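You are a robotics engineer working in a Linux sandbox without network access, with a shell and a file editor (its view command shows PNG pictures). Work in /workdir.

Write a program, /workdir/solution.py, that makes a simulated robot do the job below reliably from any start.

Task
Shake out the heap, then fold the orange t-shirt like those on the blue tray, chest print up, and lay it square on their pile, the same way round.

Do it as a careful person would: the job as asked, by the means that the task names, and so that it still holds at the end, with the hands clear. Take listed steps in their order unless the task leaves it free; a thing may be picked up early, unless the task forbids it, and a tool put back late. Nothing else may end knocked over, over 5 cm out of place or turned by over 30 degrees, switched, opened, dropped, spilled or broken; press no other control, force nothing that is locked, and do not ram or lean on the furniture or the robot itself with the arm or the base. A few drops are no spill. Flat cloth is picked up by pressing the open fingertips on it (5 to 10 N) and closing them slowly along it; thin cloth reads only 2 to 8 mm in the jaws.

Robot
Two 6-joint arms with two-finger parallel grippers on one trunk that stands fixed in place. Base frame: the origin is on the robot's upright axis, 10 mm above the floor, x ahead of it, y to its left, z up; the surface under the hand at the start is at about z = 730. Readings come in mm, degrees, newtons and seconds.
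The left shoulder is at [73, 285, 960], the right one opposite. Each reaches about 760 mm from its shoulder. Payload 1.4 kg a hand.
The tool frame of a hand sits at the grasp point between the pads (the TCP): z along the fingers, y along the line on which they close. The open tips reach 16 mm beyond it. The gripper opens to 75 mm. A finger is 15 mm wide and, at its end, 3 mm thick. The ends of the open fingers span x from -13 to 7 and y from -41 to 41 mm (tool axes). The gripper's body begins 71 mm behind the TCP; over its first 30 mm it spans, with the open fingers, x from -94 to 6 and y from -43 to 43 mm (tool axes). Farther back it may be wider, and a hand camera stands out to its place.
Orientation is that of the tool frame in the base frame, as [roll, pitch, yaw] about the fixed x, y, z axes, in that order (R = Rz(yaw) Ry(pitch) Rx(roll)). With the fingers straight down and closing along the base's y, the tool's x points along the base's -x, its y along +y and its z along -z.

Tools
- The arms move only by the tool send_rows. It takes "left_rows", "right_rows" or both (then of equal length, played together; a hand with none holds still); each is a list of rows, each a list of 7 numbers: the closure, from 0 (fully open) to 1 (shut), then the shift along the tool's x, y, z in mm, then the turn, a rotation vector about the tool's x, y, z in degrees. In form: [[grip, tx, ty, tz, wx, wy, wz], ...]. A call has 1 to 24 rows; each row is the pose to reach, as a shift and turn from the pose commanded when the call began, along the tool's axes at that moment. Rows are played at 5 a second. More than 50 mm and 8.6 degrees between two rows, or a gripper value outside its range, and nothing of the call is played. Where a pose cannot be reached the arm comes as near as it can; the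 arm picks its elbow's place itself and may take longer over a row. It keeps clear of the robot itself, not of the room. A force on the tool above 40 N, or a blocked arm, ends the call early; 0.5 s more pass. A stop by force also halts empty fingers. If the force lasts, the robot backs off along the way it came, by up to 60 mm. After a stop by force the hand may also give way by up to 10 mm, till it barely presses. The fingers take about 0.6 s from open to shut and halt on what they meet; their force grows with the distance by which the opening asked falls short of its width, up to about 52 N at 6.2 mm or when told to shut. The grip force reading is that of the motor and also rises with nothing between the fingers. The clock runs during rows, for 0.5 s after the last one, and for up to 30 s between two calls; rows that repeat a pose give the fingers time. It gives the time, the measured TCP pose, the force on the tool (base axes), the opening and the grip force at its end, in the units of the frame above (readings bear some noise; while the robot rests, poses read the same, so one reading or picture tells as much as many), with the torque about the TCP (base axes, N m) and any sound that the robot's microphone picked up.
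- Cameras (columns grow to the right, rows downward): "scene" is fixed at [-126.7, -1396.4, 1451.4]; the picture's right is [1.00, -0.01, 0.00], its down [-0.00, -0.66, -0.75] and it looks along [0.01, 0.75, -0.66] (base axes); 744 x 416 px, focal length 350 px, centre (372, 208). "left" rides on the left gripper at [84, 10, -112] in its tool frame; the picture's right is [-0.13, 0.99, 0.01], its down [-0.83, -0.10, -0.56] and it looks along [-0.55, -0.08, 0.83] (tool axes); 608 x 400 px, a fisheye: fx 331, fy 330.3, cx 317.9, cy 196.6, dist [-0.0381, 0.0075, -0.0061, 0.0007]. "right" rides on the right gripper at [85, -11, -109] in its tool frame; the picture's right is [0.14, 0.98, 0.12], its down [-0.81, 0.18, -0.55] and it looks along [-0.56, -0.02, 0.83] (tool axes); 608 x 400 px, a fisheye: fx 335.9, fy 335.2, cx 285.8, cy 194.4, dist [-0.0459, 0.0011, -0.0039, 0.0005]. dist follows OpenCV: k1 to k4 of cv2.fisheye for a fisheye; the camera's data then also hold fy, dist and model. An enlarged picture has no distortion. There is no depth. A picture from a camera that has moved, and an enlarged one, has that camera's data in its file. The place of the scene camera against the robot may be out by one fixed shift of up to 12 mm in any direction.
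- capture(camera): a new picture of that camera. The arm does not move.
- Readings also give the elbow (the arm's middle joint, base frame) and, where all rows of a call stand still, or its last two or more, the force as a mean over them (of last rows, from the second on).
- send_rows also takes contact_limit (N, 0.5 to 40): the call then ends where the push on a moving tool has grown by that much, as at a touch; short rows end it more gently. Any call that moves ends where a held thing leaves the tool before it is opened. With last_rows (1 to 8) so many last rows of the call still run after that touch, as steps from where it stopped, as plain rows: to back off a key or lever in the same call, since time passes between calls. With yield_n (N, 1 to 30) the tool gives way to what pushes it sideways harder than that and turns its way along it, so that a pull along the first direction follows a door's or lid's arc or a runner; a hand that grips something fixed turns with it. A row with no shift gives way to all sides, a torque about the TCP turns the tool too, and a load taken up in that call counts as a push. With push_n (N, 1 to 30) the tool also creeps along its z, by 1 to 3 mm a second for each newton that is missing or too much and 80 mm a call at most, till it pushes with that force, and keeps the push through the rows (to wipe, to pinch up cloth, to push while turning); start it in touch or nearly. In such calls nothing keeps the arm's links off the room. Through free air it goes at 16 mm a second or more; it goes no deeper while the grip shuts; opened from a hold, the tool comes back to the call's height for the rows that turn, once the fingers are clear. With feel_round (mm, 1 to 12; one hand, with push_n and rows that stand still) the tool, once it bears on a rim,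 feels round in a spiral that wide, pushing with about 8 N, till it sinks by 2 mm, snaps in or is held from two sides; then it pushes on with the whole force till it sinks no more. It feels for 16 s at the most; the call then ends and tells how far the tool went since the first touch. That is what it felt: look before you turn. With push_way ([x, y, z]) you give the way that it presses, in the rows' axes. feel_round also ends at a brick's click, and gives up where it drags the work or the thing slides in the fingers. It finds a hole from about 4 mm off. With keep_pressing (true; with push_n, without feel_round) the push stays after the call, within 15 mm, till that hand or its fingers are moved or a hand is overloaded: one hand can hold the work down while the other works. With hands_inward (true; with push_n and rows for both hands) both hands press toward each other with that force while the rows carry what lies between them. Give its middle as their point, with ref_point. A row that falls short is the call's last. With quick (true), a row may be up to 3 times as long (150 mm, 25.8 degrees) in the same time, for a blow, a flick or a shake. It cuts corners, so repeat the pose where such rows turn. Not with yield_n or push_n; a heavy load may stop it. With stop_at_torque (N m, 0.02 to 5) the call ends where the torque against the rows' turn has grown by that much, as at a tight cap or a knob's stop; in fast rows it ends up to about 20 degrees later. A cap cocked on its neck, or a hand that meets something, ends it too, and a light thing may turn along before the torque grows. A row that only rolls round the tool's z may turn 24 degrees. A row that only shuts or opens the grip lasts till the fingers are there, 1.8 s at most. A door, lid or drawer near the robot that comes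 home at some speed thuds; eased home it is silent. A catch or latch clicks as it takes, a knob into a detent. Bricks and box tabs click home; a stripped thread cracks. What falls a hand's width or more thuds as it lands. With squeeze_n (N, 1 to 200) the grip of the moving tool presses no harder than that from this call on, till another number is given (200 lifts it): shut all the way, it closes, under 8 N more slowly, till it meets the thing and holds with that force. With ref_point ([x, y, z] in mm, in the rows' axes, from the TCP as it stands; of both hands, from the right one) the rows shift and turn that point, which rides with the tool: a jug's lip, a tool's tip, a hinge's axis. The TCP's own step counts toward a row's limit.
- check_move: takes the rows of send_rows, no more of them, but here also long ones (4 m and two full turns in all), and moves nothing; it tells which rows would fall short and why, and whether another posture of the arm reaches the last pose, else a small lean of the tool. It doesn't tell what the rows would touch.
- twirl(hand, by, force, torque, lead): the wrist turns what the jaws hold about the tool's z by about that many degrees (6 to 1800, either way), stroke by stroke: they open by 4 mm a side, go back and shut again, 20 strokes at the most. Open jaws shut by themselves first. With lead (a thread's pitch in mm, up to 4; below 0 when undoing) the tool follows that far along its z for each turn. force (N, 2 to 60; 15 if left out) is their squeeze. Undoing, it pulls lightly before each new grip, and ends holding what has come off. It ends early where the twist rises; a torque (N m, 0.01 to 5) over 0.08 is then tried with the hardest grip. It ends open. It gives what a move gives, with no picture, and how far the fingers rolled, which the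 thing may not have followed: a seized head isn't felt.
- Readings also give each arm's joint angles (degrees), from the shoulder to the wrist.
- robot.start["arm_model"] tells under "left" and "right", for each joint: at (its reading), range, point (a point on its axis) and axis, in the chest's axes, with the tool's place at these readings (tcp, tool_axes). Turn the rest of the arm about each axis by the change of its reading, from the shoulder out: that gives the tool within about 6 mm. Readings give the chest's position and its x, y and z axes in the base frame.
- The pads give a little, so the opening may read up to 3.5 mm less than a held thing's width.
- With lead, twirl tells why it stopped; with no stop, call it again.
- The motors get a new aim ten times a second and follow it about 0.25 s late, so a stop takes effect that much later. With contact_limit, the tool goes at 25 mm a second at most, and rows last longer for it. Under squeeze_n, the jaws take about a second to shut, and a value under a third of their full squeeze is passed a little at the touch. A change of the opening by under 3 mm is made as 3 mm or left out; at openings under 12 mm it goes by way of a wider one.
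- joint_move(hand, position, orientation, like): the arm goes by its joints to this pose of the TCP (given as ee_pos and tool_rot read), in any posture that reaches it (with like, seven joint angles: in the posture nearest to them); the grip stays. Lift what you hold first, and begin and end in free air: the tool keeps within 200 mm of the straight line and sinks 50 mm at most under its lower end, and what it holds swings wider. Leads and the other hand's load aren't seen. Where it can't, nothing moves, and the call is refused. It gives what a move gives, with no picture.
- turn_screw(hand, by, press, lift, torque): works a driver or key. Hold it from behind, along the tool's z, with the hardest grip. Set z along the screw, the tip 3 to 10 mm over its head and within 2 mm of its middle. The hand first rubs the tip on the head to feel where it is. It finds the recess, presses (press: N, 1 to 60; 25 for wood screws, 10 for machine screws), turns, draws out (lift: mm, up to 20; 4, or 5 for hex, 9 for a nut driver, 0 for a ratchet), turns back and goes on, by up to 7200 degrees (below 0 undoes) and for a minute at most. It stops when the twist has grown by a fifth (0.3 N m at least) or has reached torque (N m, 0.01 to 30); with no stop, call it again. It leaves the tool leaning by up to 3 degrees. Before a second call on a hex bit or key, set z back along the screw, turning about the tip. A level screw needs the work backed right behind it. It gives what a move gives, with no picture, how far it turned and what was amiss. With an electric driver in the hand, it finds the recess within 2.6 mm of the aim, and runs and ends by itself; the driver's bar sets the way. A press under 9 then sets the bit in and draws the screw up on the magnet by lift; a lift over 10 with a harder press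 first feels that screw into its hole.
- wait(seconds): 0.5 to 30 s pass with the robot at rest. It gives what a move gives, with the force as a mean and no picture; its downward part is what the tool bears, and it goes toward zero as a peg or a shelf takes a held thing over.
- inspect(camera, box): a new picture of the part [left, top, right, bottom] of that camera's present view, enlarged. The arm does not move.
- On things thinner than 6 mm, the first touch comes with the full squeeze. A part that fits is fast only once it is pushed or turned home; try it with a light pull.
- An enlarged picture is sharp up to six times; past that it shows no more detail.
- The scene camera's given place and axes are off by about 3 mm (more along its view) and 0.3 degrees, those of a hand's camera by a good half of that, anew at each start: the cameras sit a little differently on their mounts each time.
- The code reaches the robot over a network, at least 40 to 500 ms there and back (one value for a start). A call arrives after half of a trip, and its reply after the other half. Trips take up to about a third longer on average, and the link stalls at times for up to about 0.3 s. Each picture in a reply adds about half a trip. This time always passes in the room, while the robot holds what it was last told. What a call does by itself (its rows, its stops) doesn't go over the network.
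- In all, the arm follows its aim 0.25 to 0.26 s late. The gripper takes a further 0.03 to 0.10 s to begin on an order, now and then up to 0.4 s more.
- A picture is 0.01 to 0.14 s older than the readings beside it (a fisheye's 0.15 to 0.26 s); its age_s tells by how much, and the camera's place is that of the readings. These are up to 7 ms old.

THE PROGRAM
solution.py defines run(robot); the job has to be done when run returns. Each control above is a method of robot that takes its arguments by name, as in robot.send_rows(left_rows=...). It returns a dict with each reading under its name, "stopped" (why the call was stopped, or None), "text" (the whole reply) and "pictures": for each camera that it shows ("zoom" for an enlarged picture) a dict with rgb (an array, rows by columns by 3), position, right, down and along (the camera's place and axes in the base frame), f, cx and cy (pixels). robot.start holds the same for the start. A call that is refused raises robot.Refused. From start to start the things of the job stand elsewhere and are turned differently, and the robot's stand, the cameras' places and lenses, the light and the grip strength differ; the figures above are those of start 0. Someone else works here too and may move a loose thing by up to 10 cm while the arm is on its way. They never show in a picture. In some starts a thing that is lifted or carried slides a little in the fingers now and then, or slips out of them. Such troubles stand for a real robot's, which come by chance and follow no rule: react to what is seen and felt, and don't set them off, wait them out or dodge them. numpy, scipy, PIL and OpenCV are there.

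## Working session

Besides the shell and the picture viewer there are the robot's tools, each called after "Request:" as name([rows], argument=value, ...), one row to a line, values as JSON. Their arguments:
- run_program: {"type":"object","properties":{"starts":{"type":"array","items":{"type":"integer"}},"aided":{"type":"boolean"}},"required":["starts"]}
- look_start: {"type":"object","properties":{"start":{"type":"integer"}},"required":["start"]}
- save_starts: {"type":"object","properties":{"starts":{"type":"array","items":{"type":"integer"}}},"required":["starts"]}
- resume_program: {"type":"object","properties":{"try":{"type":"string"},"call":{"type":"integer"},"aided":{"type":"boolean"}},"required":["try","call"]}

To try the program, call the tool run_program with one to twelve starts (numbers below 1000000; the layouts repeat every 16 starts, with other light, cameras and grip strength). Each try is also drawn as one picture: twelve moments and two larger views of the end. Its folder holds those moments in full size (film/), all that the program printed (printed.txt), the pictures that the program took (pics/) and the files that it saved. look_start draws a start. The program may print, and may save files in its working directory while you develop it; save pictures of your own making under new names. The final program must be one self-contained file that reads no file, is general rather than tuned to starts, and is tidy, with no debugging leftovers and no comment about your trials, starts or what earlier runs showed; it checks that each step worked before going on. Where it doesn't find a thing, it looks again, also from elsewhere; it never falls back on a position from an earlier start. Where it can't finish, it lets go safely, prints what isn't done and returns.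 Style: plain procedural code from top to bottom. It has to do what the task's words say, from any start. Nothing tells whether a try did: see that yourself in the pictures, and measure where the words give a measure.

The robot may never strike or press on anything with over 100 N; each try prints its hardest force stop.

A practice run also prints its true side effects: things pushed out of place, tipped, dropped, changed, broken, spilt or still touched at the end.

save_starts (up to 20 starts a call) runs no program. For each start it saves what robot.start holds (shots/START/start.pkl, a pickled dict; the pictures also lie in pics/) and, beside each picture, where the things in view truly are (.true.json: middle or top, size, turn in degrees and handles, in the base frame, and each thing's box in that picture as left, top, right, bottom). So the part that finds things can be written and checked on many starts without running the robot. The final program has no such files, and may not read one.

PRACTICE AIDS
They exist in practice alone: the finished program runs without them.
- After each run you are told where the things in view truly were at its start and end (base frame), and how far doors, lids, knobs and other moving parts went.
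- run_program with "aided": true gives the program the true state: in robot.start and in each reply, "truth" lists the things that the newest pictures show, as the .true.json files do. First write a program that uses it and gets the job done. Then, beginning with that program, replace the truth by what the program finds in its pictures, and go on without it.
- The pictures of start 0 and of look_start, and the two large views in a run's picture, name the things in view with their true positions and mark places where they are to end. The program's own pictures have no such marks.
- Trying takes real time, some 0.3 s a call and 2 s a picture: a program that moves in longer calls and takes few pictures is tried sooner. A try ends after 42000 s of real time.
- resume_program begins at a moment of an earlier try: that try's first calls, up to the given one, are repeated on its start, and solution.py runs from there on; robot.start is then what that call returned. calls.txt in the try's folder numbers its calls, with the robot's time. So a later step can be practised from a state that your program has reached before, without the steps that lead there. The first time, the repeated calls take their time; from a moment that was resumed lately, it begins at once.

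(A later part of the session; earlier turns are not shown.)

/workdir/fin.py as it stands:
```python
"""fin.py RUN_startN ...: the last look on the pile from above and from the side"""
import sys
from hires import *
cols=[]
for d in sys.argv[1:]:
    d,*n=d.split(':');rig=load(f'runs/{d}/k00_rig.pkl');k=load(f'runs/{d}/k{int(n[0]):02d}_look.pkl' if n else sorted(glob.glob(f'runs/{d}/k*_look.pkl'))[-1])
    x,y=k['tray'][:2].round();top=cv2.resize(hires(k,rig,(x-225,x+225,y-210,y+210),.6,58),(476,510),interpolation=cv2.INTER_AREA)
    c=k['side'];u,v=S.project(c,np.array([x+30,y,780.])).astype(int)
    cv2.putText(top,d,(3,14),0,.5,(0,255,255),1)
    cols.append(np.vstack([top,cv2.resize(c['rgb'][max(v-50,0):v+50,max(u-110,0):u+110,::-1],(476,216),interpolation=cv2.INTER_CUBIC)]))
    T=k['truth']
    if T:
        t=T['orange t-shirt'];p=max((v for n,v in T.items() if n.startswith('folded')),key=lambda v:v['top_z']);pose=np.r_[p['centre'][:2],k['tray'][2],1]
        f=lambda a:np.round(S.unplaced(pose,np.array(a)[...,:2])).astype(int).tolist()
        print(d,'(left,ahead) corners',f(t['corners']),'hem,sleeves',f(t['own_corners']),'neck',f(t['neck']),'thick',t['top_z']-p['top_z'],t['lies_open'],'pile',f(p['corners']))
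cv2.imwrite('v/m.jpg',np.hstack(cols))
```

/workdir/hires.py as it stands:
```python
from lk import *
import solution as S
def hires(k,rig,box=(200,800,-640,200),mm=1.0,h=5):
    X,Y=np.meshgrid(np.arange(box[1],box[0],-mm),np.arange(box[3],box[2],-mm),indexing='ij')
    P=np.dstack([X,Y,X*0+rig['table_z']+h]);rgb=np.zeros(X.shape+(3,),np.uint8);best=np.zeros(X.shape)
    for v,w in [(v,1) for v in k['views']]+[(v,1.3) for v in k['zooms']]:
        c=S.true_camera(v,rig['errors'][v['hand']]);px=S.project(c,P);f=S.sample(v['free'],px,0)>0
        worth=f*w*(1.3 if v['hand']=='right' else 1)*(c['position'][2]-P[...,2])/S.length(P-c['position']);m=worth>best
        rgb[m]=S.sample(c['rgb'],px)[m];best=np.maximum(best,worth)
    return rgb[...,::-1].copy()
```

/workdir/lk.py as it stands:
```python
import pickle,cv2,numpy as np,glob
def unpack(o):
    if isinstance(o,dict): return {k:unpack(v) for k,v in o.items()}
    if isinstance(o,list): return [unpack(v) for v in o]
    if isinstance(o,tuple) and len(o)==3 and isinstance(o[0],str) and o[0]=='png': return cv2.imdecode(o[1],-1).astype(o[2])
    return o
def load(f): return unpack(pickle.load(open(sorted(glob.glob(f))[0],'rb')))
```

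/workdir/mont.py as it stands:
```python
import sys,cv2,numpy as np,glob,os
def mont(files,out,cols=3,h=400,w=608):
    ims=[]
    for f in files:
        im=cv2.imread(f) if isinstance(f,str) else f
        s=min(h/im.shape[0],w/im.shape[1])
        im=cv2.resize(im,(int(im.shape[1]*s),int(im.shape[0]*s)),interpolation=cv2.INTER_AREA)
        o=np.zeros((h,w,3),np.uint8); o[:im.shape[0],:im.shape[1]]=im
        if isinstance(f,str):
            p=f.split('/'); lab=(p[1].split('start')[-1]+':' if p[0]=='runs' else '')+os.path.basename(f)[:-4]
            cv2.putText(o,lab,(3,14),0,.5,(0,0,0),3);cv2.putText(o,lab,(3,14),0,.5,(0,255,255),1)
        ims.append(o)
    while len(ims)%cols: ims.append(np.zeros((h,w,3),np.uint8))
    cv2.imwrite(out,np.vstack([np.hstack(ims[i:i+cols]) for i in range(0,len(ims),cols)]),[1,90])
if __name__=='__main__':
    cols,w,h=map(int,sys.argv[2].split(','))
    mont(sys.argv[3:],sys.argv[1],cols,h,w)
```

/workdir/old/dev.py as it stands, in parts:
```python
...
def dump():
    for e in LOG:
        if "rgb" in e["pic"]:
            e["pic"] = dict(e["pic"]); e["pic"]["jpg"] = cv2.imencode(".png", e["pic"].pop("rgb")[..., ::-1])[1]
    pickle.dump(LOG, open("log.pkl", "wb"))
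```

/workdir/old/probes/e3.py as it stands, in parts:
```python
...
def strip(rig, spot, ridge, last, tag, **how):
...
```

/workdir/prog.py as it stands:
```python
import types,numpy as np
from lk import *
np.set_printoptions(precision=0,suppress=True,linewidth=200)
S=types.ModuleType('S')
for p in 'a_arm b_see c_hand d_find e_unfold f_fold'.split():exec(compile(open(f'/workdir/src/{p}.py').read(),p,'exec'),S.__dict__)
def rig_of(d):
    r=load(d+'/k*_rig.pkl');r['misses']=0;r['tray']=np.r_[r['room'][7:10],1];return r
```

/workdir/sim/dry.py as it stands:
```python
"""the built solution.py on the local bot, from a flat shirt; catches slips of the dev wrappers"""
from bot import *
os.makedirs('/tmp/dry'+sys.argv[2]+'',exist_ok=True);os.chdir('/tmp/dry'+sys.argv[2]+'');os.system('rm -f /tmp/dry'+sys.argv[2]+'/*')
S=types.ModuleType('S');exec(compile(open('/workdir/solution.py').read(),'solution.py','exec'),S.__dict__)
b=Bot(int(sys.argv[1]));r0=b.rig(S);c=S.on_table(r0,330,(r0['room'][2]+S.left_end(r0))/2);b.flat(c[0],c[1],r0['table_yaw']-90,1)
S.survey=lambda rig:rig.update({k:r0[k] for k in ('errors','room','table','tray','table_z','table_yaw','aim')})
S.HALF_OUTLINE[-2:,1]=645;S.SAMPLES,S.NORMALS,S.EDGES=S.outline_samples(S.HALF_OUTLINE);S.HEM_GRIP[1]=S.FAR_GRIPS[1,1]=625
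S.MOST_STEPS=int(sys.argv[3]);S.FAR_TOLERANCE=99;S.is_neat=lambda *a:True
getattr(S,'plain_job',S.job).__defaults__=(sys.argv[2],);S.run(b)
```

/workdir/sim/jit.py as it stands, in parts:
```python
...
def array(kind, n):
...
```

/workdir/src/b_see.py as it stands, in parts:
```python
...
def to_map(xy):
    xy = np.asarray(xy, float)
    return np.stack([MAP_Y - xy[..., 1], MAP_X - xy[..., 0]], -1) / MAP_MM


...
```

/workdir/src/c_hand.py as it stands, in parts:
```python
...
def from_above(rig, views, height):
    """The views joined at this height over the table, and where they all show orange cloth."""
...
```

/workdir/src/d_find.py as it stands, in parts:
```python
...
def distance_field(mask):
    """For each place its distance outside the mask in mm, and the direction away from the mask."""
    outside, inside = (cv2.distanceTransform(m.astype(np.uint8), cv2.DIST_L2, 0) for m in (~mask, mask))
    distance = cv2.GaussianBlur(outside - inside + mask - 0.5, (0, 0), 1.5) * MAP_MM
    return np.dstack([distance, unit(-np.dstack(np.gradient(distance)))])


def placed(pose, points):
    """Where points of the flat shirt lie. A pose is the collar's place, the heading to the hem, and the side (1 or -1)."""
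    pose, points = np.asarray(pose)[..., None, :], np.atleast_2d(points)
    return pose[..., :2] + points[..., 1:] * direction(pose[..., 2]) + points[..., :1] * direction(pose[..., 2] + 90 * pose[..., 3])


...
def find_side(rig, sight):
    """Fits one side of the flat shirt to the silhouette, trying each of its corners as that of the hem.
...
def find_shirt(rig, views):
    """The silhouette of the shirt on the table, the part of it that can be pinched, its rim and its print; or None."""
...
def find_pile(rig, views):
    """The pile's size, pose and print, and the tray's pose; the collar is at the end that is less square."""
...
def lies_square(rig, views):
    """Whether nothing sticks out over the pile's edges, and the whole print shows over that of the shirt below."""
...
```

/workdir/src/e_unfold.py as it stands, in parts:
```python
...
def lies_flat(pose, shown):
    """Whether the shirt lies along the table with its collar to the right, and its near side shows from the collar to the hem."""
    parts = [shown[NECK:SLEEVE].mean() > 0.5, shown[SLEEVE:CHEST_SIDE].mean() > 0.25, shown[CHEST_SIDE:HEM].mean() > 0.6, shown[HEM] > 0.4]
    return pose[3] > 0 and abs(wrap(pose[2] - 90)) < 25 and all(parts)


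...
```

```bash
cd /workdir && export OMP_NUM_THREADS=1 && sed -i 's/^S.MOST_STEPS/S.pile_distance=lambda *a:0;S.MOST_STEPS/' sim/dry.py && (cd sim; timeout 560 python dry.py 1 spread 9 > /tmp/d1.txt 2>&1) & cd /workdir; cat > q2.py <<'E'
from prog import *
S.note=print;np.set_printoptions(precision=1)
rig=rig_of('runs/020_start4');k=load('runs/020_start4/k04_look.pkl');rig['tray']=k['tray'];rig['pile']=S.find_pile(rig,k['views']);print(rig['pile']['pose'],rig['pile']['length'],rig['pile']['width'])
for d,n in [('020_start4',4),('024_start4',2),('025_start4',1)]+[(f'0{i}_start4',-1) for i in (20,21,22,23)]:
    fs=sorted(glob.glob(f'runs/{d}/k*_look.pkl'))
    if not fs:continue
    k=load(f'runs/{d}/k{n:02d}_look.pkl' if n>0 else fs[-1]);rig['tray']=k['tray'];print(d,rig['tray'],S.find_shirt(rig,k['views']) is None,S.lies_square(rig,k['views']))
E
python q2.py; wait; tail -n 5 /tmp/d1.txt; grep -v "^\[\|^LOOK\|^TRAY" /tmp/dryspread/log.txt -h | cut -c1-110 | tail -n 12
```

```text
[667.6 205.9 168.8   1. ] 341.21919955003443 272.2193901375197
SQUARE [4.6 6.  1.8 2.2] [0.3 0.9] 0.2 895 913 [44.5  8. ] [44.3  8.2]
020_start4 [506.9 233.5 -11.3   1. ] False True
SQUARE [17.5  8.4 17.4 17.5] [ -2.1 -11.1] -0.4 882 913 [40.9  9. ] [44.3  8.2]
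024_start4 [506.9 233.5 -11.3   1. ] True True
SQUARE [20.5  5.  15.2 12.8] [-2.4 -5.5] 0.1 991 913 [44.7  9.1] [44.3  8.2]
025_start4 [504.9 232.5 -11.3   1. ] True True
SQUARE [17.9 29.2 22.9  2.2] [  0.3 -33.5] 3.3 911 913 [43.9  8.9] [44.3  8.2]
020_start4 [506.9 233.5 -11.3   1. ] True False
SQUARE [32.8 20.9 17.  12.8] [-13.2 -11.3] 1.1 971 913 [43.8  9.1] [44.3  8.2]
021_start4 [504.9 231.5 -11.3   1. ] True False
SQUARE [ 7.8  8.  14.3 19.5] [-1.5 -4.3] 2.0 911 913 [42.2  9. ] [44.3  8.2]
022_start4 [506.9 233.5 -11.3   1. ] True True
SQUARE [37.8 14.2  0.7 10.2] [-10.8  28.5] 2.0 964 913 [42.9  8.9] [44.3  8.2]
023_start4 [496.9 234.5 -13.    1. ] True False
Trying again: the fingers caught nothing
Trying again: the fingers caught nothing
Not done: the shirt is not folded and laid on the pile.
TROUBLE the fingers caught nothing
STATE packet None calls 87
PLAN lay_on_pile 31 1.0 4 82 [ 406.9  -95.2  741.   549.4 -128.3  741. ] [ -6.2  39.1 -12.2   2.   10.6 -11.6]
TROUBLE the fingers caught nothing
STATE heap None calls 104
PLAN shake_with_one_hand 37 6.0 14 0 [ 523.9 -376.3  739. ] [-17.3   4.    0. ] [579.3 126.7 764. ] [16.4 31.8
STATE bunch None calls 121
PLAN shake_with_one_hand 37 6.0 14 0 [ 457.  -248.5  739. ] [-3.1  2.3  0. ] [579.1 128.7 764. ] [16.4 32.  36
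STATE bunch None calls 138
PLAN lift_and_stretch 17 9.0 11 5 [ 583.5  125.2  739.   406.3 -441.8  739. ] [94.2 -4.8 -0.  77.6 -2.6 -0. ] 
PLAN shake_with_both_hands 30 8.0 11 29 [ 319.2  116.8 1319.   371.4 -551.8 1319. ] [ 88.6 -19.9 -57.5  83.1 -
END spread
```

Request:
run_program(starts=[7,8,9,10,11,0], aided=true)

```text
start 7: the program ran to its end; ended at 1185 s after 624 calls; force stops 0; side effects: none; picture: runs/026_start7/film.png
truly, at the start (base frame, mm): orange t-shirt middle [402.0, -309.0, 769.0], its own corners (two of the hem, then the upper outer ends) [[428.0, -239.0, 742.0], [443.0, -348.0, 734.0], [345.0, -357.0, 733.0], [503.0, -269.0, 733.0]], the middle of its top edge [369.0, -430.0, 737.0], 14% lying open; folded orange t-shirt middle [563.0, 302.0, 765.0]; folded orange t-shirt middle [556.0, 297.0, 746.0]; shirt tray middle [562.0, 297.0, 738.0], turned -99.0 degrees
truly, at the end (base frame, mm): orange t-shirt middle [535.0, -256.0, 741.0], its own corners (two of the hem, then the upper outer ends) [[224.0, -35.0, 745.0], [240.0, -511.0, 743.0], [660.0, -588.0, 741.0], [679.0, 47.0, 733.0]], the middle of its top edge [520.0, -256.0, 734.0], 67% lying open
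Trying again: the hands cannot go the way that is needed
Trying again: the hands cannot go the way that is needed
Trying again: the hands cannot go the way that is needed
Trying again: the hands cannot go the way that is needed
Trying again: the hands cannot go the way that is needed
Trying again: the hands cannot go the way that is needed
Not done: the shirt is on the pile, but not smooth and square on it.

start 8: the program ran to its end; ended at 721 s after 387 calls; force stops 0; side effects: none; picture: runs/026_start8/film.png
truly, at the start (base frame, mm): orange t-shirt middle [465.0, -265.0, 773.0], its own corners (two of the hem, then the upper outer ends) [[511.0, -357.0, 734.0], [525.0, -306.0, 744.0], [573.0, -355.0, 739.0], [400.0, -364.0, 733.0]], the middle of its top edge [483.0, -170.0, 736.0], 13% lying open; folded orange t-shirt middle [447.0, 368.0, 764.0]; folded orange t-shirt middle [442.0, 362.0, 745.0]; shirt tray middle [447.0, 364.0, 738.0], turned -85.0 degrees
truly, at the end (base frame, mm): orange t-shirt middle [417.0, 370.0, 781.0], its own corners (two of the hem, then the upper outer ends) [[572.0, 457.0, 778.0], [578.0, 327.0, 785.0], [462.0, 448.0, 783.0], [494.0, 317.0, 779.0]], the middle of its top edge [592.0, 385.0, 776.0], 27% lying open; folded orange t-shirt middle [434.0, 379.0, 761.0]; folded orange t-shirt middle [429.0, 372.0, 744.0]; shirt tray middle [434.0, 375.0, 738.0], turned -84.0 degrees
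Trying again: a move ended early (stopped in row 1 (left hand): the held thing left the tool; the commanded pose is now the measured one)
The shirt is folded and lies on the pile.

start 9: the program ran to its end; ended at 1211 s after 577 calls; force stops 0; side effects: none; picture: runs/026_start9/film.png
truly, at the start (base frame, mm): orange t-shirt middle [453.0, -256.0, 781.0], its own corners (two of the hem, then the upper outer ends) [[406.0, -385.0, 736.0], [435.0, -336.0, 736.0], [514.0, -352.0, 736.0], [457.0, -337.0, 757.0]], the middle of its top edge [470.0, -202.0, 767.0], 14% lying open; folded orange t-shirt middle [522.0, 402.0, 767.0]; folded orange t-shirt middle [517.0, 396.0, 748.0]; shirt tray middle [522.0, 398.0, 740.0], turned -90.0 degrees
truly, at the end (base frame, mm): orange t-shirt middle [559.0, -199.0, 739.0], its own corners (two of the hem, then the upper outer ends) [[737.0, 162.0, 755.0], [363.0, 164.0, 736.0], [240.0, -370.0, 716.0], [616.0, -377.0, 745.0]], the middle of its top edge [583.0, -505.0, 736.0], 84% lying open; folded orange t-shirt middle [522.0, 402.0, 767.0]
Trying again: the hands cannot go the way that is needed
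Trying again: the hands cannot go the way that is needed
Trying again: the fingers caught nothing
Trying again: the hands cannot go the way that is needed
Trying again: the fingers caught nothing
Not done: the shirt is on the pile, but not smooth and square on it.

start 10: the program ran to its end; ended at 1083 s after 641 calls; force stops 0; side effects: none; picture: runs/026_start10/film.png
truly, at the start (base frame, mm): orange t-shirt middle [410.0, -319.0, 791.0], its own corners (two of the hem, then the upper outer ends) [[483.0, -234.0, 751.0], [462.0, -268.0, 751.0], [361.0, -225.0, 761.0], [386.0, -263.0, 761.0]], the middle of its top edge [366.0, -309.0, 792.0], 13% lying open; folded orange t-shirt middle [495.0, 345.0, 781.0]; folded orange t-shirt middle [488.0, 341.0, 762.0]; shirt tray middle [494.0, 341.0, 755.0], turned -106.0 degrees
truly, at the end (base frame, mm): orange t-shirt middle [517.0, -210.0, 757.0], its own corners (two of the hem, then the upper outer ends) [[398.0, -252.0, 772.0], [627.0, -617.0, 773.0], [217.0, -351.0, 757.0], [607.0, 101.0, 766.0]], the middle of its top edge [340.0, -11.0, 751.0], 61% lying open; folded orange t-shirt middle [494.0, 357.0, 781.0]; folded orange t-shirt middle [487.0, 353.0, 762.0]
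Trying again: a move ended early (it fell short)
Not done: the shirt is on the pile, but not smooth and square on it.

start 11: the program ran to its end; ended at 1203 s after 590 calls; force stops 0; side effects: none; picture: runs/026_start11/film.png
truly, at the start (base frame, mm): orange t-shirt middle [439.0, -345.0, 770.0], its own corners (two of the hem, then the upper outer ends) [[451.0, -225.0, 744.0], [483.0, -333.0, 736.0], [353.0, -290.0, 741.0], [543.0, -267.0, 736.0]], the middle of its top edge [456.0, -506.0, 741.0], 15% lying open; folded orange t-shirt middle [531.0, 365.0, 767.0]; folded orange t-shirt middle [526.0, 358.0, 748.0]; shirt tray middle [531.0, 360.0, 740.0], turned -85.0 degrees
truly, at the end (base frame, mm): orange t-shirt middle [502.0, 355.0, 784.0], its own corners (two of the hem, then the upper outer ends) [[649.0, 478.0, 781.0], [651.0, 322.0, 791.0], [560.0, 442.0, 794.0], [579.0, 311.0, 784.0]], the middle of its top edge [670.0, 393.0, 778.0], 27% lying open; folded orange t-shirt middle [528.0, 357.0, 763.0]
Trying again: the hands cannot go the way that is needed
Trying again: the fingers caught nothing
Trying again: the hands cannot go the way that is needed
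Trying again: the hands cannot go the way that is needed
Not done: the shirt is on the pile, but not smooth and square on it.

start 0: the program ran to its end; ended at 879 s after 505 calls; force stops 1, the hardest at 51 N; side effects: none; picture: runs/026_start0/film.png
truly, at the start (base frame, mm): orange t-shirt middle [479.0, -250.0, 769.0], its own corners (two of the hem, then the upper outer ends) [[434.0, -151.0, 739.0], [470.0, -196.0, 732.0], [372.0, -171.0, 738.0], [547.0, -155.0, 731.0]], the middle of its top edge [469.0, -351.0, 735.0], 13% lying open
truly, at the end (base frame, mm): orange t-shirt middle [409.0, 408.0, 786.0], its own corners (two of the hem, then the upper outer ends) [[521.0, 559.0, 774.0], [572.0, 384.0, 782.0], [431.0, 487.0, 792.0], [492.0, 375.0, 785.0]], the middle of its top edge [561.0, 475.0, 775.0], 24% lying open; folded orange t-shirt middle [466.0, 430.0, 762.0]
Trying again: a move ended early (stopped in row 14 (left hand): the force on the tool passed its limit at 51 N (the readings are from after the stop); the commanded pose is now the measured one)
Not done: the shirt is on the pile, but not smooth and square on it.
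```

```bash
cd /workdir && export OMP_NUM_THREADS=1 && cat > st.py <<'E'
"""st.py run starts: one line a step"""
import sys,re
for n in sys.argv[2].split(','):
    log=open(f'/workdir/runs/{sys.argv[1]}_start{n}/log.txt').read();print('== start',n)
    for s in log.split('STATE ')[1:]:
        k=re.search(r'LOOK (\d+)',s);o=[(k[1] if k else '-'),s.split()[0],'@'+re.search(r'calls (\d+)',s)[1]]
        for l in s.splitlines():
            l=re.sub(r'\s+',' ',l).replace('. ',' ').replace('[ ','[').replace('.]',']');w=l.split()
            if not w:continue
            if w[0]=='FIT':o.append('FIT '+w[1]+' h'+w[4]+' '+w[5].strip(']')+' '+re.search(r'\] (\d+ \w)',l)[1])
            elif w[0]=='FAR':o.append('FAR '+l.split('] ',2)[2][:22])
            elif w[0]=='NEAT':o.append('NEAT '+l.split('] ',1)[1])
            elif w[0]=='STRICT':o.append(w[1][0])
            elif w[0]=='PLAN' and w[1]!='shake_with_both_hands':o.append(w[1]+'('+w[3][:-2]+')')
            elif w[0]=='NOPLAN':o.append('NOPLAN '+w[1])
            elif w[0] in('TROUBLE','SQUARE','END'):o.append(l[:90])
        t=re.findall(r' w\d+/(\d+)\]',s);print(' '.join(o),f'|{int(t[-1])//60}m' if t else '')
E
python st.py 026 7,8,9,10,11,0
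```

```text
== start 7
1 heap @32 NOPLAN shake_with_one_hand TROUBLE the hands cannot go the way that is needed |1m
2 heap @47 shake_with_one_hand(-10) |7m
3 bunch @64 shake_with_one_hand(-24) |11m
4 bunch @81 lift_and_stretch(7) |17m
5 spread @99 FIT 4.2 h65.9 1 0 F shake_with_one_hand(-19) |22m
6 bunch @116 lift_and_stretch(7) |26m
7 spread @134 FIT 3.1 h40.1 1 918 T shake_with_one_hand(-8) |30m
8 bunch @151 lift_and_stretch(7) |37m
9 spread @169 FIT 4.6 h286 -1 0 F NOPLAN shake_with_one_hand TROUBLE the hands cannot go the way that is needed |37m
10 spread @184 FIT 4.4 h286.2 -1 0 F NOPLAN shake_with_one_hand TROUBLE the hands cannot go the way that is needed |37m
11 heap @199 shake_with_one_hand(8) |41m
12 bunch @216 lift_and_stretch(6) |49m
13 spread @234 FIT 4.7 h212.8 -1 0 F shake_with_one_hand(6) |55m
14 bunch @251 lift_and_stretch(7) |68m
15 spread @269 FIT 4.4 h267.1 -1 0 F shake_with_one_hand(-6) |75m
16 bunch @286 lift_and_stretch(6) |85m
17 spread @304 FIT 5.1 h284.4 -1 0 F shake_with_one_hand(-6) |89m
18 bunch @321 lift_and_stretch(7) |94m
19 spread @340 FIT 5.6 h35.2 1 854 T shake_with_one_hand(-16) |97m
20 bunch @357 lift_and_stretch(7) |101m
21 spread @375 FIT 4.1 h31 1 898 F shake_with_one_hand(-6) |105m
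22 bunch @392 lift_and_stretch(6) NOPLAN shake_with_both_hands TROUBLE the hands cannot go the way that is needed let_go_safely(8) |110m
23 heap @413 shake_with_one_hand(6) |114m
24 bunch @430 lift_and_stretch(7) |119m
25 spread @448 FIT 4.1 h43.9 1 862 T shake_with_one_hand(6) |122m
26 bunch @465 lift_and_stretch(7) NOPLAN shake_with_both_hands TROUBLE the hands cannot go the way that is needed let_go_safely(8) |126m
27 heap @486 shake_with_one_hand(-13) |131m
28 bunch @503 shake_with_one_hand(-21) |133m
29 bunch @520 lift_and_stretch(7) |137m
30 spread @538 FIT 3.8 h118.3 1 227 F shake_with_one_hand(-1) |140m
31 bunch @555 lift_and_stretch(8) NOPLAN shake_with_both_hands TROUBLE the hands cannot go the way that is needed let_go_safely(8) |144m
32 heap @576 shake_with_one_hand(-7) |147m
33 bunch @593 lift_and_stretch(8) END askew |151m
== start 8
1 heap @32 shake_with_one_hand(8) |6m
2 bunch @49 lift_and_stretch(8) |10m
3 spread @67 FIT 6.5 h315.7 -1 757 T shake_with_one_hand(8) |15m
4 bunch @84 lift_and_stretch(8) |22m
5 spread @103 FIT 3.2 h59.4 1 0 F shake_with_one_hand(8) |27m
6 bunch @120 lift_and_stretch(8) TROUBLE a move ended early (stopped in row 1 (left hand): the held thing left the tool; th let_go_safely(8) |33m
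7 heap @143 shake_with_one_hand(8) |39m
8 bunch @160 shake_with_one_hand(6) |43m
9 bunch @177 lift_and_stretch(8) |52m
10 spread @196 FIT 5.3 h53.6 1 0 F lift_and_stretch(8) |60m
11 spread @214 FIT 6.6 h93.4 1 646 T lift_and_stretch(9) |69m
12 folded @232 FAR [134.6 132.7] 5.221915 fold_near_side(11) |76m
13 strip @248 NEAT 665 263 1.004 [-136 -133 -133 -130 -133 -130 -130 -129 -131 -132 -131 -129 -133 -127 -125 128 130 131 132 132 132 134 134 133 135 136 130 125 124 126] T pull_nearer(10) |83m
14 strip @264 NEAT 657 260 1.008 [-133 -129 -130 -130 -132 -130 -129 -128 -129 -129 -128 -126 -127 -126 129 128 127 130 132 131 132 134 133 132 134 131 128 115] F fold_in_half(6) |90m
15 packet @281 NEAT 332 265 1.03 [-135 -130 -129 -129 -132 -137 132 131 130 130 135 136] T push_tray(9) |90m
16 packet @298 NEAT 332 265 1.032 [-135 -130 -128 -129 -132 -137 132 131 129 130 135 135] T lay_on_pile(1) |96m
17 laid @315 smooth(8) |100m
18 smoothed @332 SQUARE [4.7 9.5 10.6 7.9] [4.6 0.8] 2.1 834 782 [45.5 8.2] [44.5 7.6] END done push_tray(9) |102m
== start 9
1 heap @32 shake_with_one_hand(8) |6m
2 bunch @49 shake_with_one_hand(7) |10m
3 bunch @66 lift_and_stretch(8) |15m
4 spread @84 FIT 4.3 h77.7 1 0 F shake_with_one_hand(8) |18m
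5 bunch @101 lift_and_stretch(8) |24m
6 spread @119 FIT 4.3 h107.4 1 0 F shake_with_one_hand(8) |28m
7 bunch @136 lift_and_stretch(8) NOPLAN shake_with_both_hands TROUBLE the hands cannot go the way that is needed let_go_safely(8) |37m
8 heap @156 shake_with_one_hand(8) |41m
9 bunch @173 shake_with_one_hand(8) |47m
10 bunch @190 lift_and_stretch(6) NOPLAN shake_with_both_hands TROUBLE the hands cannot go the way that is needed let_go_safely(8) |59m
11 heap @210 shake_with_one_hand(8) TROUBLE the fingers caught nothing |62m
12 heap @227 shake_with_one_hand(8) |74m
13 bunch @244 shake_with_one_hand(6) |83m
14 bunch @261 lift_and_stretch(8) |91m
15 spread @280 FIT 4.8 h311.1 -1 894 T shake_with_one_hand(6) |94m
16 bunch @297 lift_and_stretch(8) |100m
17 spread @316 FIT 4.2 h59.3 1 0 F shake_with_one_hand(6) |104m
18 bunch @333 lift_and_stretch(8) |108m
19 spread @351 FIT 4.4 h182 -1 0 F shake_with_one_hand(8) |111m
20 bunch @368 lift_and_stretch(7) NOPLAN shake_with_both_hands TROUBLE the hands cannot go the way that is needed let_go_safely(8) |116m
21 heap @388 shake_with_one_hand(8) TROUBLE the fingers caught nothing |117m
22 heap @405 shake_with_one_hand(8) |121m
23 bunch @422 shake_with_one_hand(7) |125m
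24 bunch @439 lift_and_stretch(9) |130m
25 spread @457 FIT 3.1 h53.1 1 0 F shake_with_one_hand(6) |133m
26 bunch @474 lift_and_stretch(8) |137m
27 spread @493 FIT 6.1 h313.7 -1 1019 T shake_with_one_hand(6) |141m
28 bunch @510 lift_and_stretch(8) |144m
29 spread @528 FIT 5.8 h98.8 1 860 T lift_and_stretch(7) |148m
30 spread @546 FIT 7.1 h90.6 1 0 F lift_and_stretch(9) END askew |152m
== start 10
1 heap @32 shake_with_one_hand(6) |4m
2 bunch @49 lift_and_stretch(8) |10m
3 spread @67 FIT 4.2 h107.4 1 0 F shake_with_one_hand(6) |15m
4 bunch @84 shake_with_one_hand(6) |22m
5 bunch @101 lift_and_stretch(7) |28m
6 spread @119 FIT 4.1 h129.5 1 0 F shake_with_one_hand(6) |33m
7 bunch @136 lift_and_stretch(7) |39m
8 spread @155 FIT 4.4 h34.7 1 0 F shake_with_one_hand(6) |44m
9 bunch @172 lift_and_stretch(7) |51m
10 spread @191 FIT 6.2 h313.7 -1 887 T shake_with_one_hand(6) |58m
11 bunch @208 lift_and_stretch(8) |70m
12 spread @227 FIT 5.6 h34.6 1 0 F shake_with_one_hand(6) |79m
13 bunch @244 lift_and_stretch(7) |89m
14 spread @262 FIT 5.7 h311.1 -1 0 F shake_with_one_hand(6) |92m
15 bunch @279 lift_and_stretch(8) |96m
16 spread @297 FIT 5.1 h271.3 -1 0 F shake_with_one_hand(6) |99m
17 bunch @314 lift_and_stretch(8) |104m
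18 spread @332 FIT 5.9 h49.6 1 0 F shake_with_one_hand(6) |107m
19 bunch @349 lift_and_stretch(7) |111m
20 spread @367 FIT 6.2 h308.2 -1 1 F shake_with_one_hand(6) |113m
21 bunch @384 lift_and_stretch(7) |117m
22 spread @403 FIT 5.1 h38.5 1 857 T lift_and_stretch(5) |121m
23 spread @421 FIT 6.2 h86.4 1 0 F lift_and_stretch(9) |125m
24 spread @440 FIT 7.3 h92.1 1 516 T lift_and_stretch(9) |128m
25 folded @458 FAR [129.3 124.8] 2.714963 fold_near_side(10) |131m
26 strip @474 NEAT 669 253 1.019 [-132 -125 -126 -124 -125 -127 -128 -127 -127 -127 -127 -126 -126 -125 -124 126 126 128 129 128 124 125 124 126 127 128 127 127 126 122] T pull_nearer(9) |132m
27 strip @490 NEAT 667 255 1.01 [-129 -127 -129 -127 -127 -126 -129 -128 -128 -128 -126 -126 -125 -124 -123 124 125 131 128 128 126 128 128 128 129 131 129 128 124 111] F fold_in_half(5) |134m
28 packet @507 NEAT 335 257 1.034 [-127 -125 -127 -129 -132 -132 125 125 128 129 134 132] T push_tray(9) |135m
29 packet @524 NEAT 336 255 1.039 [-127 -125 -126 -129 -132 -133 125 125 127 127 133 131] T lay_on_pile(-0) TROUBLE a move ended early (it fell short) let_go_safely(8) |141m
30 heap @546 shake_with_one_hand(6) |145m
31 bunch @563 shake_with_one_hand(6) |148m
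32 bunch @580 lift_and_stretch(6) END askew push_tray(9) |153m
== start 11
1 heap @32 shake_with_one_hand(4) |5m
2 bunch @49 lift_and_stretch(8) |10m
3 spread @68 FIT 4.2 h140.7 1 0 F shake_with_one_hand(8) |15m
4 bunch @85 lift_and_stretch(8) |23m
5 spread @103 FIT 4.2 h47.3 1 303 F shake_with_one_hand(8) |28m
6 bunch @120 lift_and_stretch(7) NOPLAN shake_with_both_hands TROUBLE the hands cannot go the way that is needed let_go_safely(8) |34m
7 heap @140 shake_with_one_hand(8) TROUBLE the fingers caught nothing |37m
8 heap @157 shake_with_one_hand(8) |42m
9 bunch @174 lift_and_stretch(6) NOPLAN shake_with_both_hands TROUBLE the hands cannot go the way that is needed let_go_safely(8) |56m
10 heap @196 shake_with_one_hand(8) |63m
11 bunch @213 lift_and_stretch(8) |84m
12 spread @232 FIT 4.3 h177.9 1 777 T shake_with_one_hand(8) |89m
13 bunch @249 shake_with_one_hand(8) |93m
14 bunch @266 lift_and_stretch(7) |99m
15 spread @285 FIT 5.6 h245.2 -1 0 F shake_with_one_hand(8) |103m
16 bunch @302 lift_and_stretch(7) NOPLAN shake_with_both_hands TROUBLE the hands cannot go the way that is needed let_go_safely(8) |109m
17 heap @323 shake_with_one_hand(8) |112m
18 bunch @340 lift_and_stretch(8) |117m
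19 spread @359 FIT 5.8 h305.2 -1 685 T shake_with_one_hand(8) |120m
20 bunch @376 lift_and_stretch(8) |124m
21 spread @395 FIT 5.0 h44.3 1 0 F lift_and_stretch(6) |129m
22 spread @413 FIT 6.5 h91.9 1 548 T lift_and_stretch(7) |132m
23 folded @431 FAR [124.5 134.8] 6.510998 fold_near_side(11) |135m
24 strip @447 NEAT 668 248 1.016 [-129 -124 -124 -123 -124 -124 -123 -123 -122 -124 -123 -122 -122 -123 -119 119 120 123 125 126 124 127 127 128 127 125 122 116 117 117] T pull_nearer(9) |138m
25 strip @463 NEAT 657 247 1.014 [-127 -124 -123 -123 -124 -122 -123 -123 -123 -123 -123 -123 -122 -121 116 121 122 123 125 124 125 128 129 128 127 124 122 117] F fold_in_half(4) |142m
26 packet @480 NEAT 321 258 1.037 [-131 -126 -128 -129 -131 -130 125 128 130 131 130 128] T push_tray(9) |143m
27 packet @497 NEAT 322 259 1.032 [-131 -126 -128 -129 -131 -131 124 128 129 131 130 129] T lay_on_pile(3) |147m
28 laid @514 smooth(8) END askew push_tray(9) push_tray(10) |152m
== start 0
1 heap @32 shake_with_one_hand(7) |6m
2 bunch @49 lift_and_stretch(7) |11m
3 spread @68 FIT 3.7 h326.4 -1 0 F shake_with_one_hand(7) |17m
4 bunch @85 lift_and_stretch(8) |22m
5 spread @103 FIT 3.9 h60.3 1 0 F shake_with_one_hand(8) |27m
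6 bunch @120 lift_and_stretch(8) |33m
7 spread @139 FIT 5.0 h122.8 1 0 F lift_and_stretch(8) |37m
8 spread @157 FIT 5.1 h116.1 1 55 F lift_and_stretch(9) |42m
9 spread @176 FIT 3.9 h27.2 1 0 F shake_with_one_hand(7) |47m
10 bunch @193 lift_and_stretch(7) |56m
11 spread @211 FIT 3.8 h74.3 1 0 F shake_with_one_hand(8) |63m
12 bunch @228 lift_and_stretch(8) |73m
13 spread @247 FIT 5.8 h321.4 -1 0 F shake_with_one_hand(7) |81m
14 bunch @264 lift_and_stretch(8) |89m
15 spread @283 FIT 5.8 h47 1 973 T lift_and_stretch(9) |94m
16 spread @301 FIT 6.4 h88.7 1 0 F lift_and_stretch(9) |98m
17 spread @320 FIT 7.3 h93.4 1 667 T lift_and_stretch(9) |102m
18 folded @339 FAR [135.7 127.5] 5.325443 fold_near_side(10) |104m
19 strip @355 NEAT 663 250 1.022 [-128 -125 -121 -122 -122 -124 -124 -124 -124 -123 -123 -124 -126 -125 -129 125 124 122 120 120 124 127 126 126 127 128 125 125 121 119] T pull_nearer(10) |107m
20 strip @371 NEAT 663 248 1.022 [-127 -126 -121 -124 -124 -124 -122 -123 -122 -123 -124 -125 -126 -126 -125 118 121 122 121 124 124 125 126 127 126 129 128 124 117 118] T fold_in_half(5) |111m
21 packet @388 NEAT 327 261 1.042 [-128 -130 -130 -131 -133 -131 128 130 129 130 131 132] T push_tray(9) |112m
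22 packet @405 NEAT 326 260 1.047 [-129 -130 -129 -131 -133 -131 127 129 129 129 131 132] T lay_on_pile(1) TROUBLE a move ended early (stopped in row 14 (left hand): the force on the tool passed it let_go_safely(8) |119m
23 heap @428 SQUARE [31.4 40.9 4 50.4] [18.4 47.2] -24.2 952 939 [37.1 18.9] [44.2 8.5] END askew push_tray(9) push_tray(18) push_tray(8) |123m
```

```bash
cd /workdir && export OMP_NUM_THREADS=1 && python fin.py 026_start8 026_start11 026_start0
```

```text
026_start8 (left,ahead) corners [[-139, -164], [-142, 142], [129, 147], [117, -175]] hem,sleeves [[63, 146], [-67, 138], [66, 35], [-68, 53]] neck [[-11, 158]] thick 33.0 0.27 pile [[-140, -180], [-115, 160], [146, 131], [110, -185]]
026_start11 (left,ahead) corners [[-136, -173], [-115, 147], [149, 126], [103, -186]] hem,sleeves [[107, 133], [-48, 118], [81, 41], [-51, 46]] neck [[20, 145]] thick 26.0 0.27 pile [[-142, -178], [-113, 160], [148, 131], [110, -185]]
026_start0 (left,ahead) corners [[-176, -139], [-111, 130], [163, 33], [-5, -228]] hem,sleeves [[132, 48], [-40, 108], [55, -38], [-54, 29]] neck [[50, 92]] thick 43.0 0.24 pile [[-112, 162], [147, 131], [130, -168], [-141, -181]]
```

View /workdir/v/m.jpg

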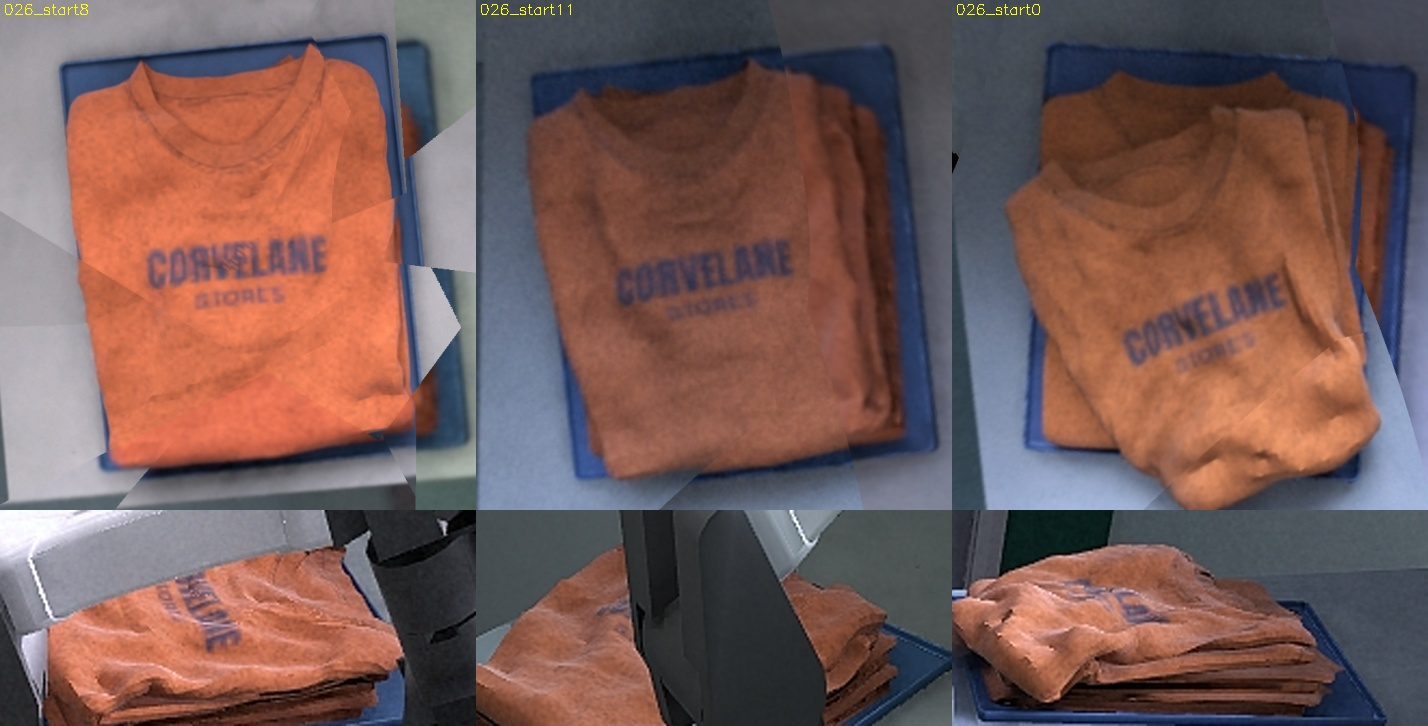

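```bash
cd /workdir && for s in 0 10; do grep -A9 "PLAN lay_on_pile" runs/026_start$s/log.txt | cut -c1-520; echo; done; grep -h NOPLAN runs/026_start*/log.txt | tr -s ' ' | cut -c1-420 | sed -n '1p;2p;4p;5p;7p;10p'
```

```text
PLAN lay_on_pile 31 1.0 4 82 [368.6 -85.4 733.4 508.1 -99.  733.4] [  2.1  38.9 -12.2  12.6   6.3 -11.6] [305.4 472.5 793.  242.1 311.7 793. ] [-122.9   22.9   74.4  -34.6   -2.4   43.9]
[754.8 +5.4 w3/6757] send_rows n10 Q  l: [360.4 -52.7 917.8] F[ 0.2 -1.   2.3] g57.7/0.1 r: [508.2 -81.5 921.6] F[6.  2.7 1.5] g58.1/0.1
[762.9 +8.1 w145/6902] send_rows n13 Q  l: [371.3 -76.1 753.2] F[-0.6  2.2  9.5] g8.5/12.6 r: [516.9 -87.7 753.5] F[-0.6  0.8  8.8] g6.7/42.5
[768.4 +5.5 w112/7014] send_rows n24 Q  l: [395.7 419.8 811.4] F[-4.6 -0.6 15.2] g8.1/11.7 r: [349.2 269.7 879.2] F[ 4.1  6.1 -3. ] g6.3/41.0
[771.6 +3.2 w87/7102] send_rows n21 Q stopped in row 14 (left hand): the force on the tool passed its limit at 51 N (the readings are from after the stop); the commanded pose is now the measured one l: [320.2 417.2 803.5] F[ 0.3  0.2 -0.9] g4.1/0.0 r: [311.1 302.4 831.1] F[ 2.2  5.6 -2.3] g36.3/0.0
    TEXT the left forearm leant on something, up to 8 N | stops so far: 1, the hardest at 51 N | stopped in row 14 (left hand): the force on the tool passed its limit at 51 N (the readings are from after the stop); the commanded pose is now the measured one
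TROUBLE a move ended early (stopped in row 14 (left hand): the force on the tool passed its limit at 51 N (the readings are from after the stop); the commanded pose is now the measured one)
[774.5 +2.9 w17/7145] send_rows n2   l: [320.6 417.2 803.2] F[-0.5  0.4  1.1] g0.0/40.0 r: [311.5 301.7 829.7] F[-0.2 -1.3  0.4] g32.2/0.0
    TEXT stops so far: 1, the hardest at 51 N
[776.3 +1.8 w24/7169] send_rows n5 Q  l: [271.2 536.4 885.8] F[-0.1  3.5 -1.4] g0.0/39.8 r: [ 507.   188.2 1052.1] F[ 0.8  1.4 -0.5] g32.2/0.1

PLAN lay_on_pile 31 -0.0 4 82 [376.3 -70.3 749.  510.  -92.3 749. ] [  5.6  38.8 -12.3   9.4  10.  -11.5] [328.3 464.6 809.  266.7 308.2 809. ] [-103.6   25.9   84.4  -42.7    8.9   48.7]
[918.8 +5.0 w2/8142] send_rows n10 Q  l: [382.9 -29.7 919. ] F[ 0.9 -0.4  0.4] g58.1/0.0 r: [505.5 -86.6 937.3] F[2.4 1.2 1.4] g58.0/0.0
[922.4 +3.6 w46/8188] send_rows n13 Q  l: [388.3 -48.2 758.9] F[0.  3.2 8.6] g6.6/37.8 r: [519.  -91.7 779.3] F[-0.4  2.  10.6] g7.0/39.7
[927.6 +5.2 w106/8294] send_rows n24 Q  l: [366.2 419.9 806.5] F[-4.2 -1.8  3.2] g5.8/32.4 r: [327.4 285.1 827.5] F[ 0.6 -3.6  0.2] g6.6/37.8
    TEXT right hand out of reach, approached as far as the arm can: row 22 (row 22: the arm would meet the robot's body; short by 4.0 mm and 1.0 degrees)
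TROUBLE a move ended early (it fell short)
[930.4 +2.8 w31/8364] send_rows n2   l: [365.7 416.3 806.3] F[-0.8  0.  -0.7] g33.7/0.0 r: [330.4 285.9 830.2] F[ 1.3  0.3 -0.5] g6.6/37.9
[931.9 +1.5 w41/8405] send_rows n5 Q  l: [327.2 543.1 912.9] F[ 0.9  0.4 -1.1] g33.7/0.0 r: [ 513.4  164.7 1033.2] F[-0.5 -0.5 -3.1] g6.6/37.6
PLAN let_go_safely 18 8.0 4 0 [ 373.2 -309.6 1387. ] [ 0.  83.3 -0. ] [ 505.7 -213.   837. ] [ 9.3 19.1  0.1]
[935.1 +3.2 w52/8458] send_rows n13 Q  l: [ 312.5  327.7 1202.3] F[ 0.4  0.3 -1.7] g0.0/40.7 r: [ 370.4 -315.9 1356.5] F[-0.5  0.  -6.5] g6.6/37.4

NOPLAN shake_with_both_hands [ 12. 12. 12. 11. 11. 12. 9. 13. 3. -3. -20. -25. -29. -12. 3. 8. 9. 9. 9. 10. 11. 12. 13. 13. 11. 10. 12. 11. 12. 12.] [ 9 45 9 9 9 45 0 45 9 9 9 9 9 9 9 9 45 45 45 45 45 45 45 45 0 40 40 40 40 0] [ 347. 131.3 1314.9 337.6 -584. 1314.9] [-85.1 36.5 55.5 82.1 -18.8 -59.2]
NOPLAN shake_with_both_hands [ 5. 6. 12. 12. 12. 12. 8. 11. -1. -14. -21. -26. -30. -15. -1. 5. 9. 8. 9. 10. 10. 11. 12. 12. 11. 10. 11. 11. 11. 11.] [ 9 9 9 9 9 45 9 9 9 9 9 9 9 9 9 9 45 45 45 45 45 45 45 45 0 40 45 45 45 45] [ 347.4 163.8 1314.9 337.2 -616.4 1314.9] [-87.7 28.9 58.7 79.8 -16.2 -64.4]
NOPLAN shake_with_one_hand [ 25. 39. 51. 50. 49. 49. 39. 25. 15. 10. 10. 11. 12. 13. 8. 10. -1. 9. -31. 7. 10. 10. 11. 11. 9. 11. 16. 24. 34. 43. 51. 42. 9. 10. 10. 10. 10.] [ 9 9 9 8 8 8 9 9 9 9 9 0 0 0 0 11 0 11 0 0 0 0 0 0 9 9 9 9 9 9 9 0 0 0 0 0 0] [ 351.5 -408.6 731.5] [-29.4 2.6 0. ]
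NOPLAN shake_with_one_hand [ 9. 9. 9. 8. 8. 8. 14. 15. 14. 16. 15. 12. 15. 15. 6. 10. -71. 8. 7. 11. 12. 10. 11. 11. 9. 11. 17. 25. 35. 44. 52. 43. 9. 10. 9. 9. 9.] [ 0 0 0 0 0 0 0 0 0 9 9 0 0 0 11 11 0 11 11 11 0 0 0 0 9 9 9 9 9 9 9 0 0 0 0 0 0] [ 570.3 -623.1 731.5] [-38.5 27. 0. ]
NOPLAN shake_with_both_hands [ 10. 11. 12. 12. 12. 10. 8. 3. 3. -4. -21. -27. -32. -10. 3. 8. 9. 8. 9. 9. 10. 11. 11. 11. 11. 10. 11. 11. 11. 11.] [ 9 9 45 45 45 45 9 9 9 9 9 9 9 9 9 9 45 45 45 45 45 45 45 45 0 0 45 45 45 45] [ 359.5 139.6 1311.5 271.1 -634.8 1311.5] [-90.3 28. 58.4 67.9 -23.4 -56.4]
NOPLAN shake_with_both_hands [ 13. 12. 12. 10. 10. 13. 8. 8. 2. -8. -19. -24. -29. -24. -1. 5. 9. 9. 9. 10. 11. 12. 12. 13. 11. 10. 12. 11. 12. 12.] [ 9 9 9 9 9 45 9 9 9 9 9 9 9 9 9 9 45 45 45 45 45 45 45 45 0 0 0 0 0 0] [ 344.2 145.8 1313.7 362.2 -520.6 1313.7] [-90.5 22. 59.3 80.3 -13.4 -57.9]
```

```bash
cd /workdir && export OMP_NUM_THREADS=1 && cat > cache2.py <<'E'
"""cache2.py run starts -> v/s_RUN.pkl: sights with state and truth"""
from prog import *
import sys,re
D={}
for n in sys.argv[2].split(','):
    d=f'runs/{sys.argv[1]}_start{n}';rig=rig_of(d);rig={k:v for k,v in rig.items() if k!='reply'}
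    for s in open(d+'/log.txt').read().split('STATE ')[1:]:
        i=re.search(r'LOOK (\d+)',s)
        if not i:continue
        i=int(i[1]);k=load(f'{d}/k{i:02d}_look.pkl');r={**rig,'tray':k['tray']};g=S.find_shirt(r,k['views'])
        if g is None:continue
        m=re.search(r'\nPLAN (\w+)[^\[]*\[([^\]]*)\]',s)
        del g['field'];g.update(rig=r,truth=k['truth'].get('orange t-shirt'),state=s.split()[0],jpg=cv2.imencode('.jpg',S.from_above(r,k['views'],7.)[0][...,::-1])[1],op=m and m[1],grips=m and np.array(m[2].split(),float).reshape(-1,3))
        for q in('shirt','free'):g[q]=np.packbits(g[q])
        D[int(n),i]=g
pickle.dump(D,open(f'v/s_{sys.argv[1]}_{sys.argv[2]}.pkl','wb'))
E
python cache2.py 026 7,8,9 & python cache2.py 026 10,11,0; wait
cat > sg.py <<'E'
from prog import *
from mont import mont
def sights(run):
    D={}
    for f in sorted(glob.glob(f'v/s_{run}_*.pkl')):D.update(pickle.load(open(f,'rb')))
    for s in D.values():
        for q in('shirt','free'):s[q]=np.unpackbits(s[q]).reshape(S.MAP_SHAPE)>0
    return D
px=lambda p:tuple(S.to_map(p).astype(int).tolist())
def draw(key,s,txt='',pose=None,grips=None):
    im=cv2.imdecode(s['jpg'],1);t=s['truth']
    if t:
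        for p,c in zip(t['own_corners']+[t['neck']],[(0,255,255)]*2+[(0,255,0)]*2+[(255,0,255)]):cv2.circle(im,px(p),6,c,-1)
    if pose is not None:cv2.polylines(im,[S.to_map(S.placed(pose,S.HALF_OUTLINE)).astype(np.int32)],False,(255,255,255),1)
    for p in (s['grips'] if grips is None else grips) if s['op'] or grips is not None else []:cv2.drawMarker(im,px(p),(255,0,0),0,18,3)
    im=im[150:470,230:690].copy();cv2.putText(im,f'{key[0]}:{key[1]} '+txt,(3,22),0,.8,(0,255,255),2);return im
E
cat > q.py <<'E'
from sg import *
ims=[]
for key,s in sights('026').items():
    if s['state']!='spread':continue
    s['field']=S.distance_field(s['shirt']);pose,shown=S.find_side(s['rig'],s)
    if S.lies_flat(pose,shown):continue
    ims.append(draw(key,s,f"{shown@S.EVIDENCE:.1f} {pose[3]:.0f} {pose[2]:.0f}",pose))
print(len(ims));mont(ims,'v/m.jpg',8,160,230)
E
python q.py
```

```text
46
```

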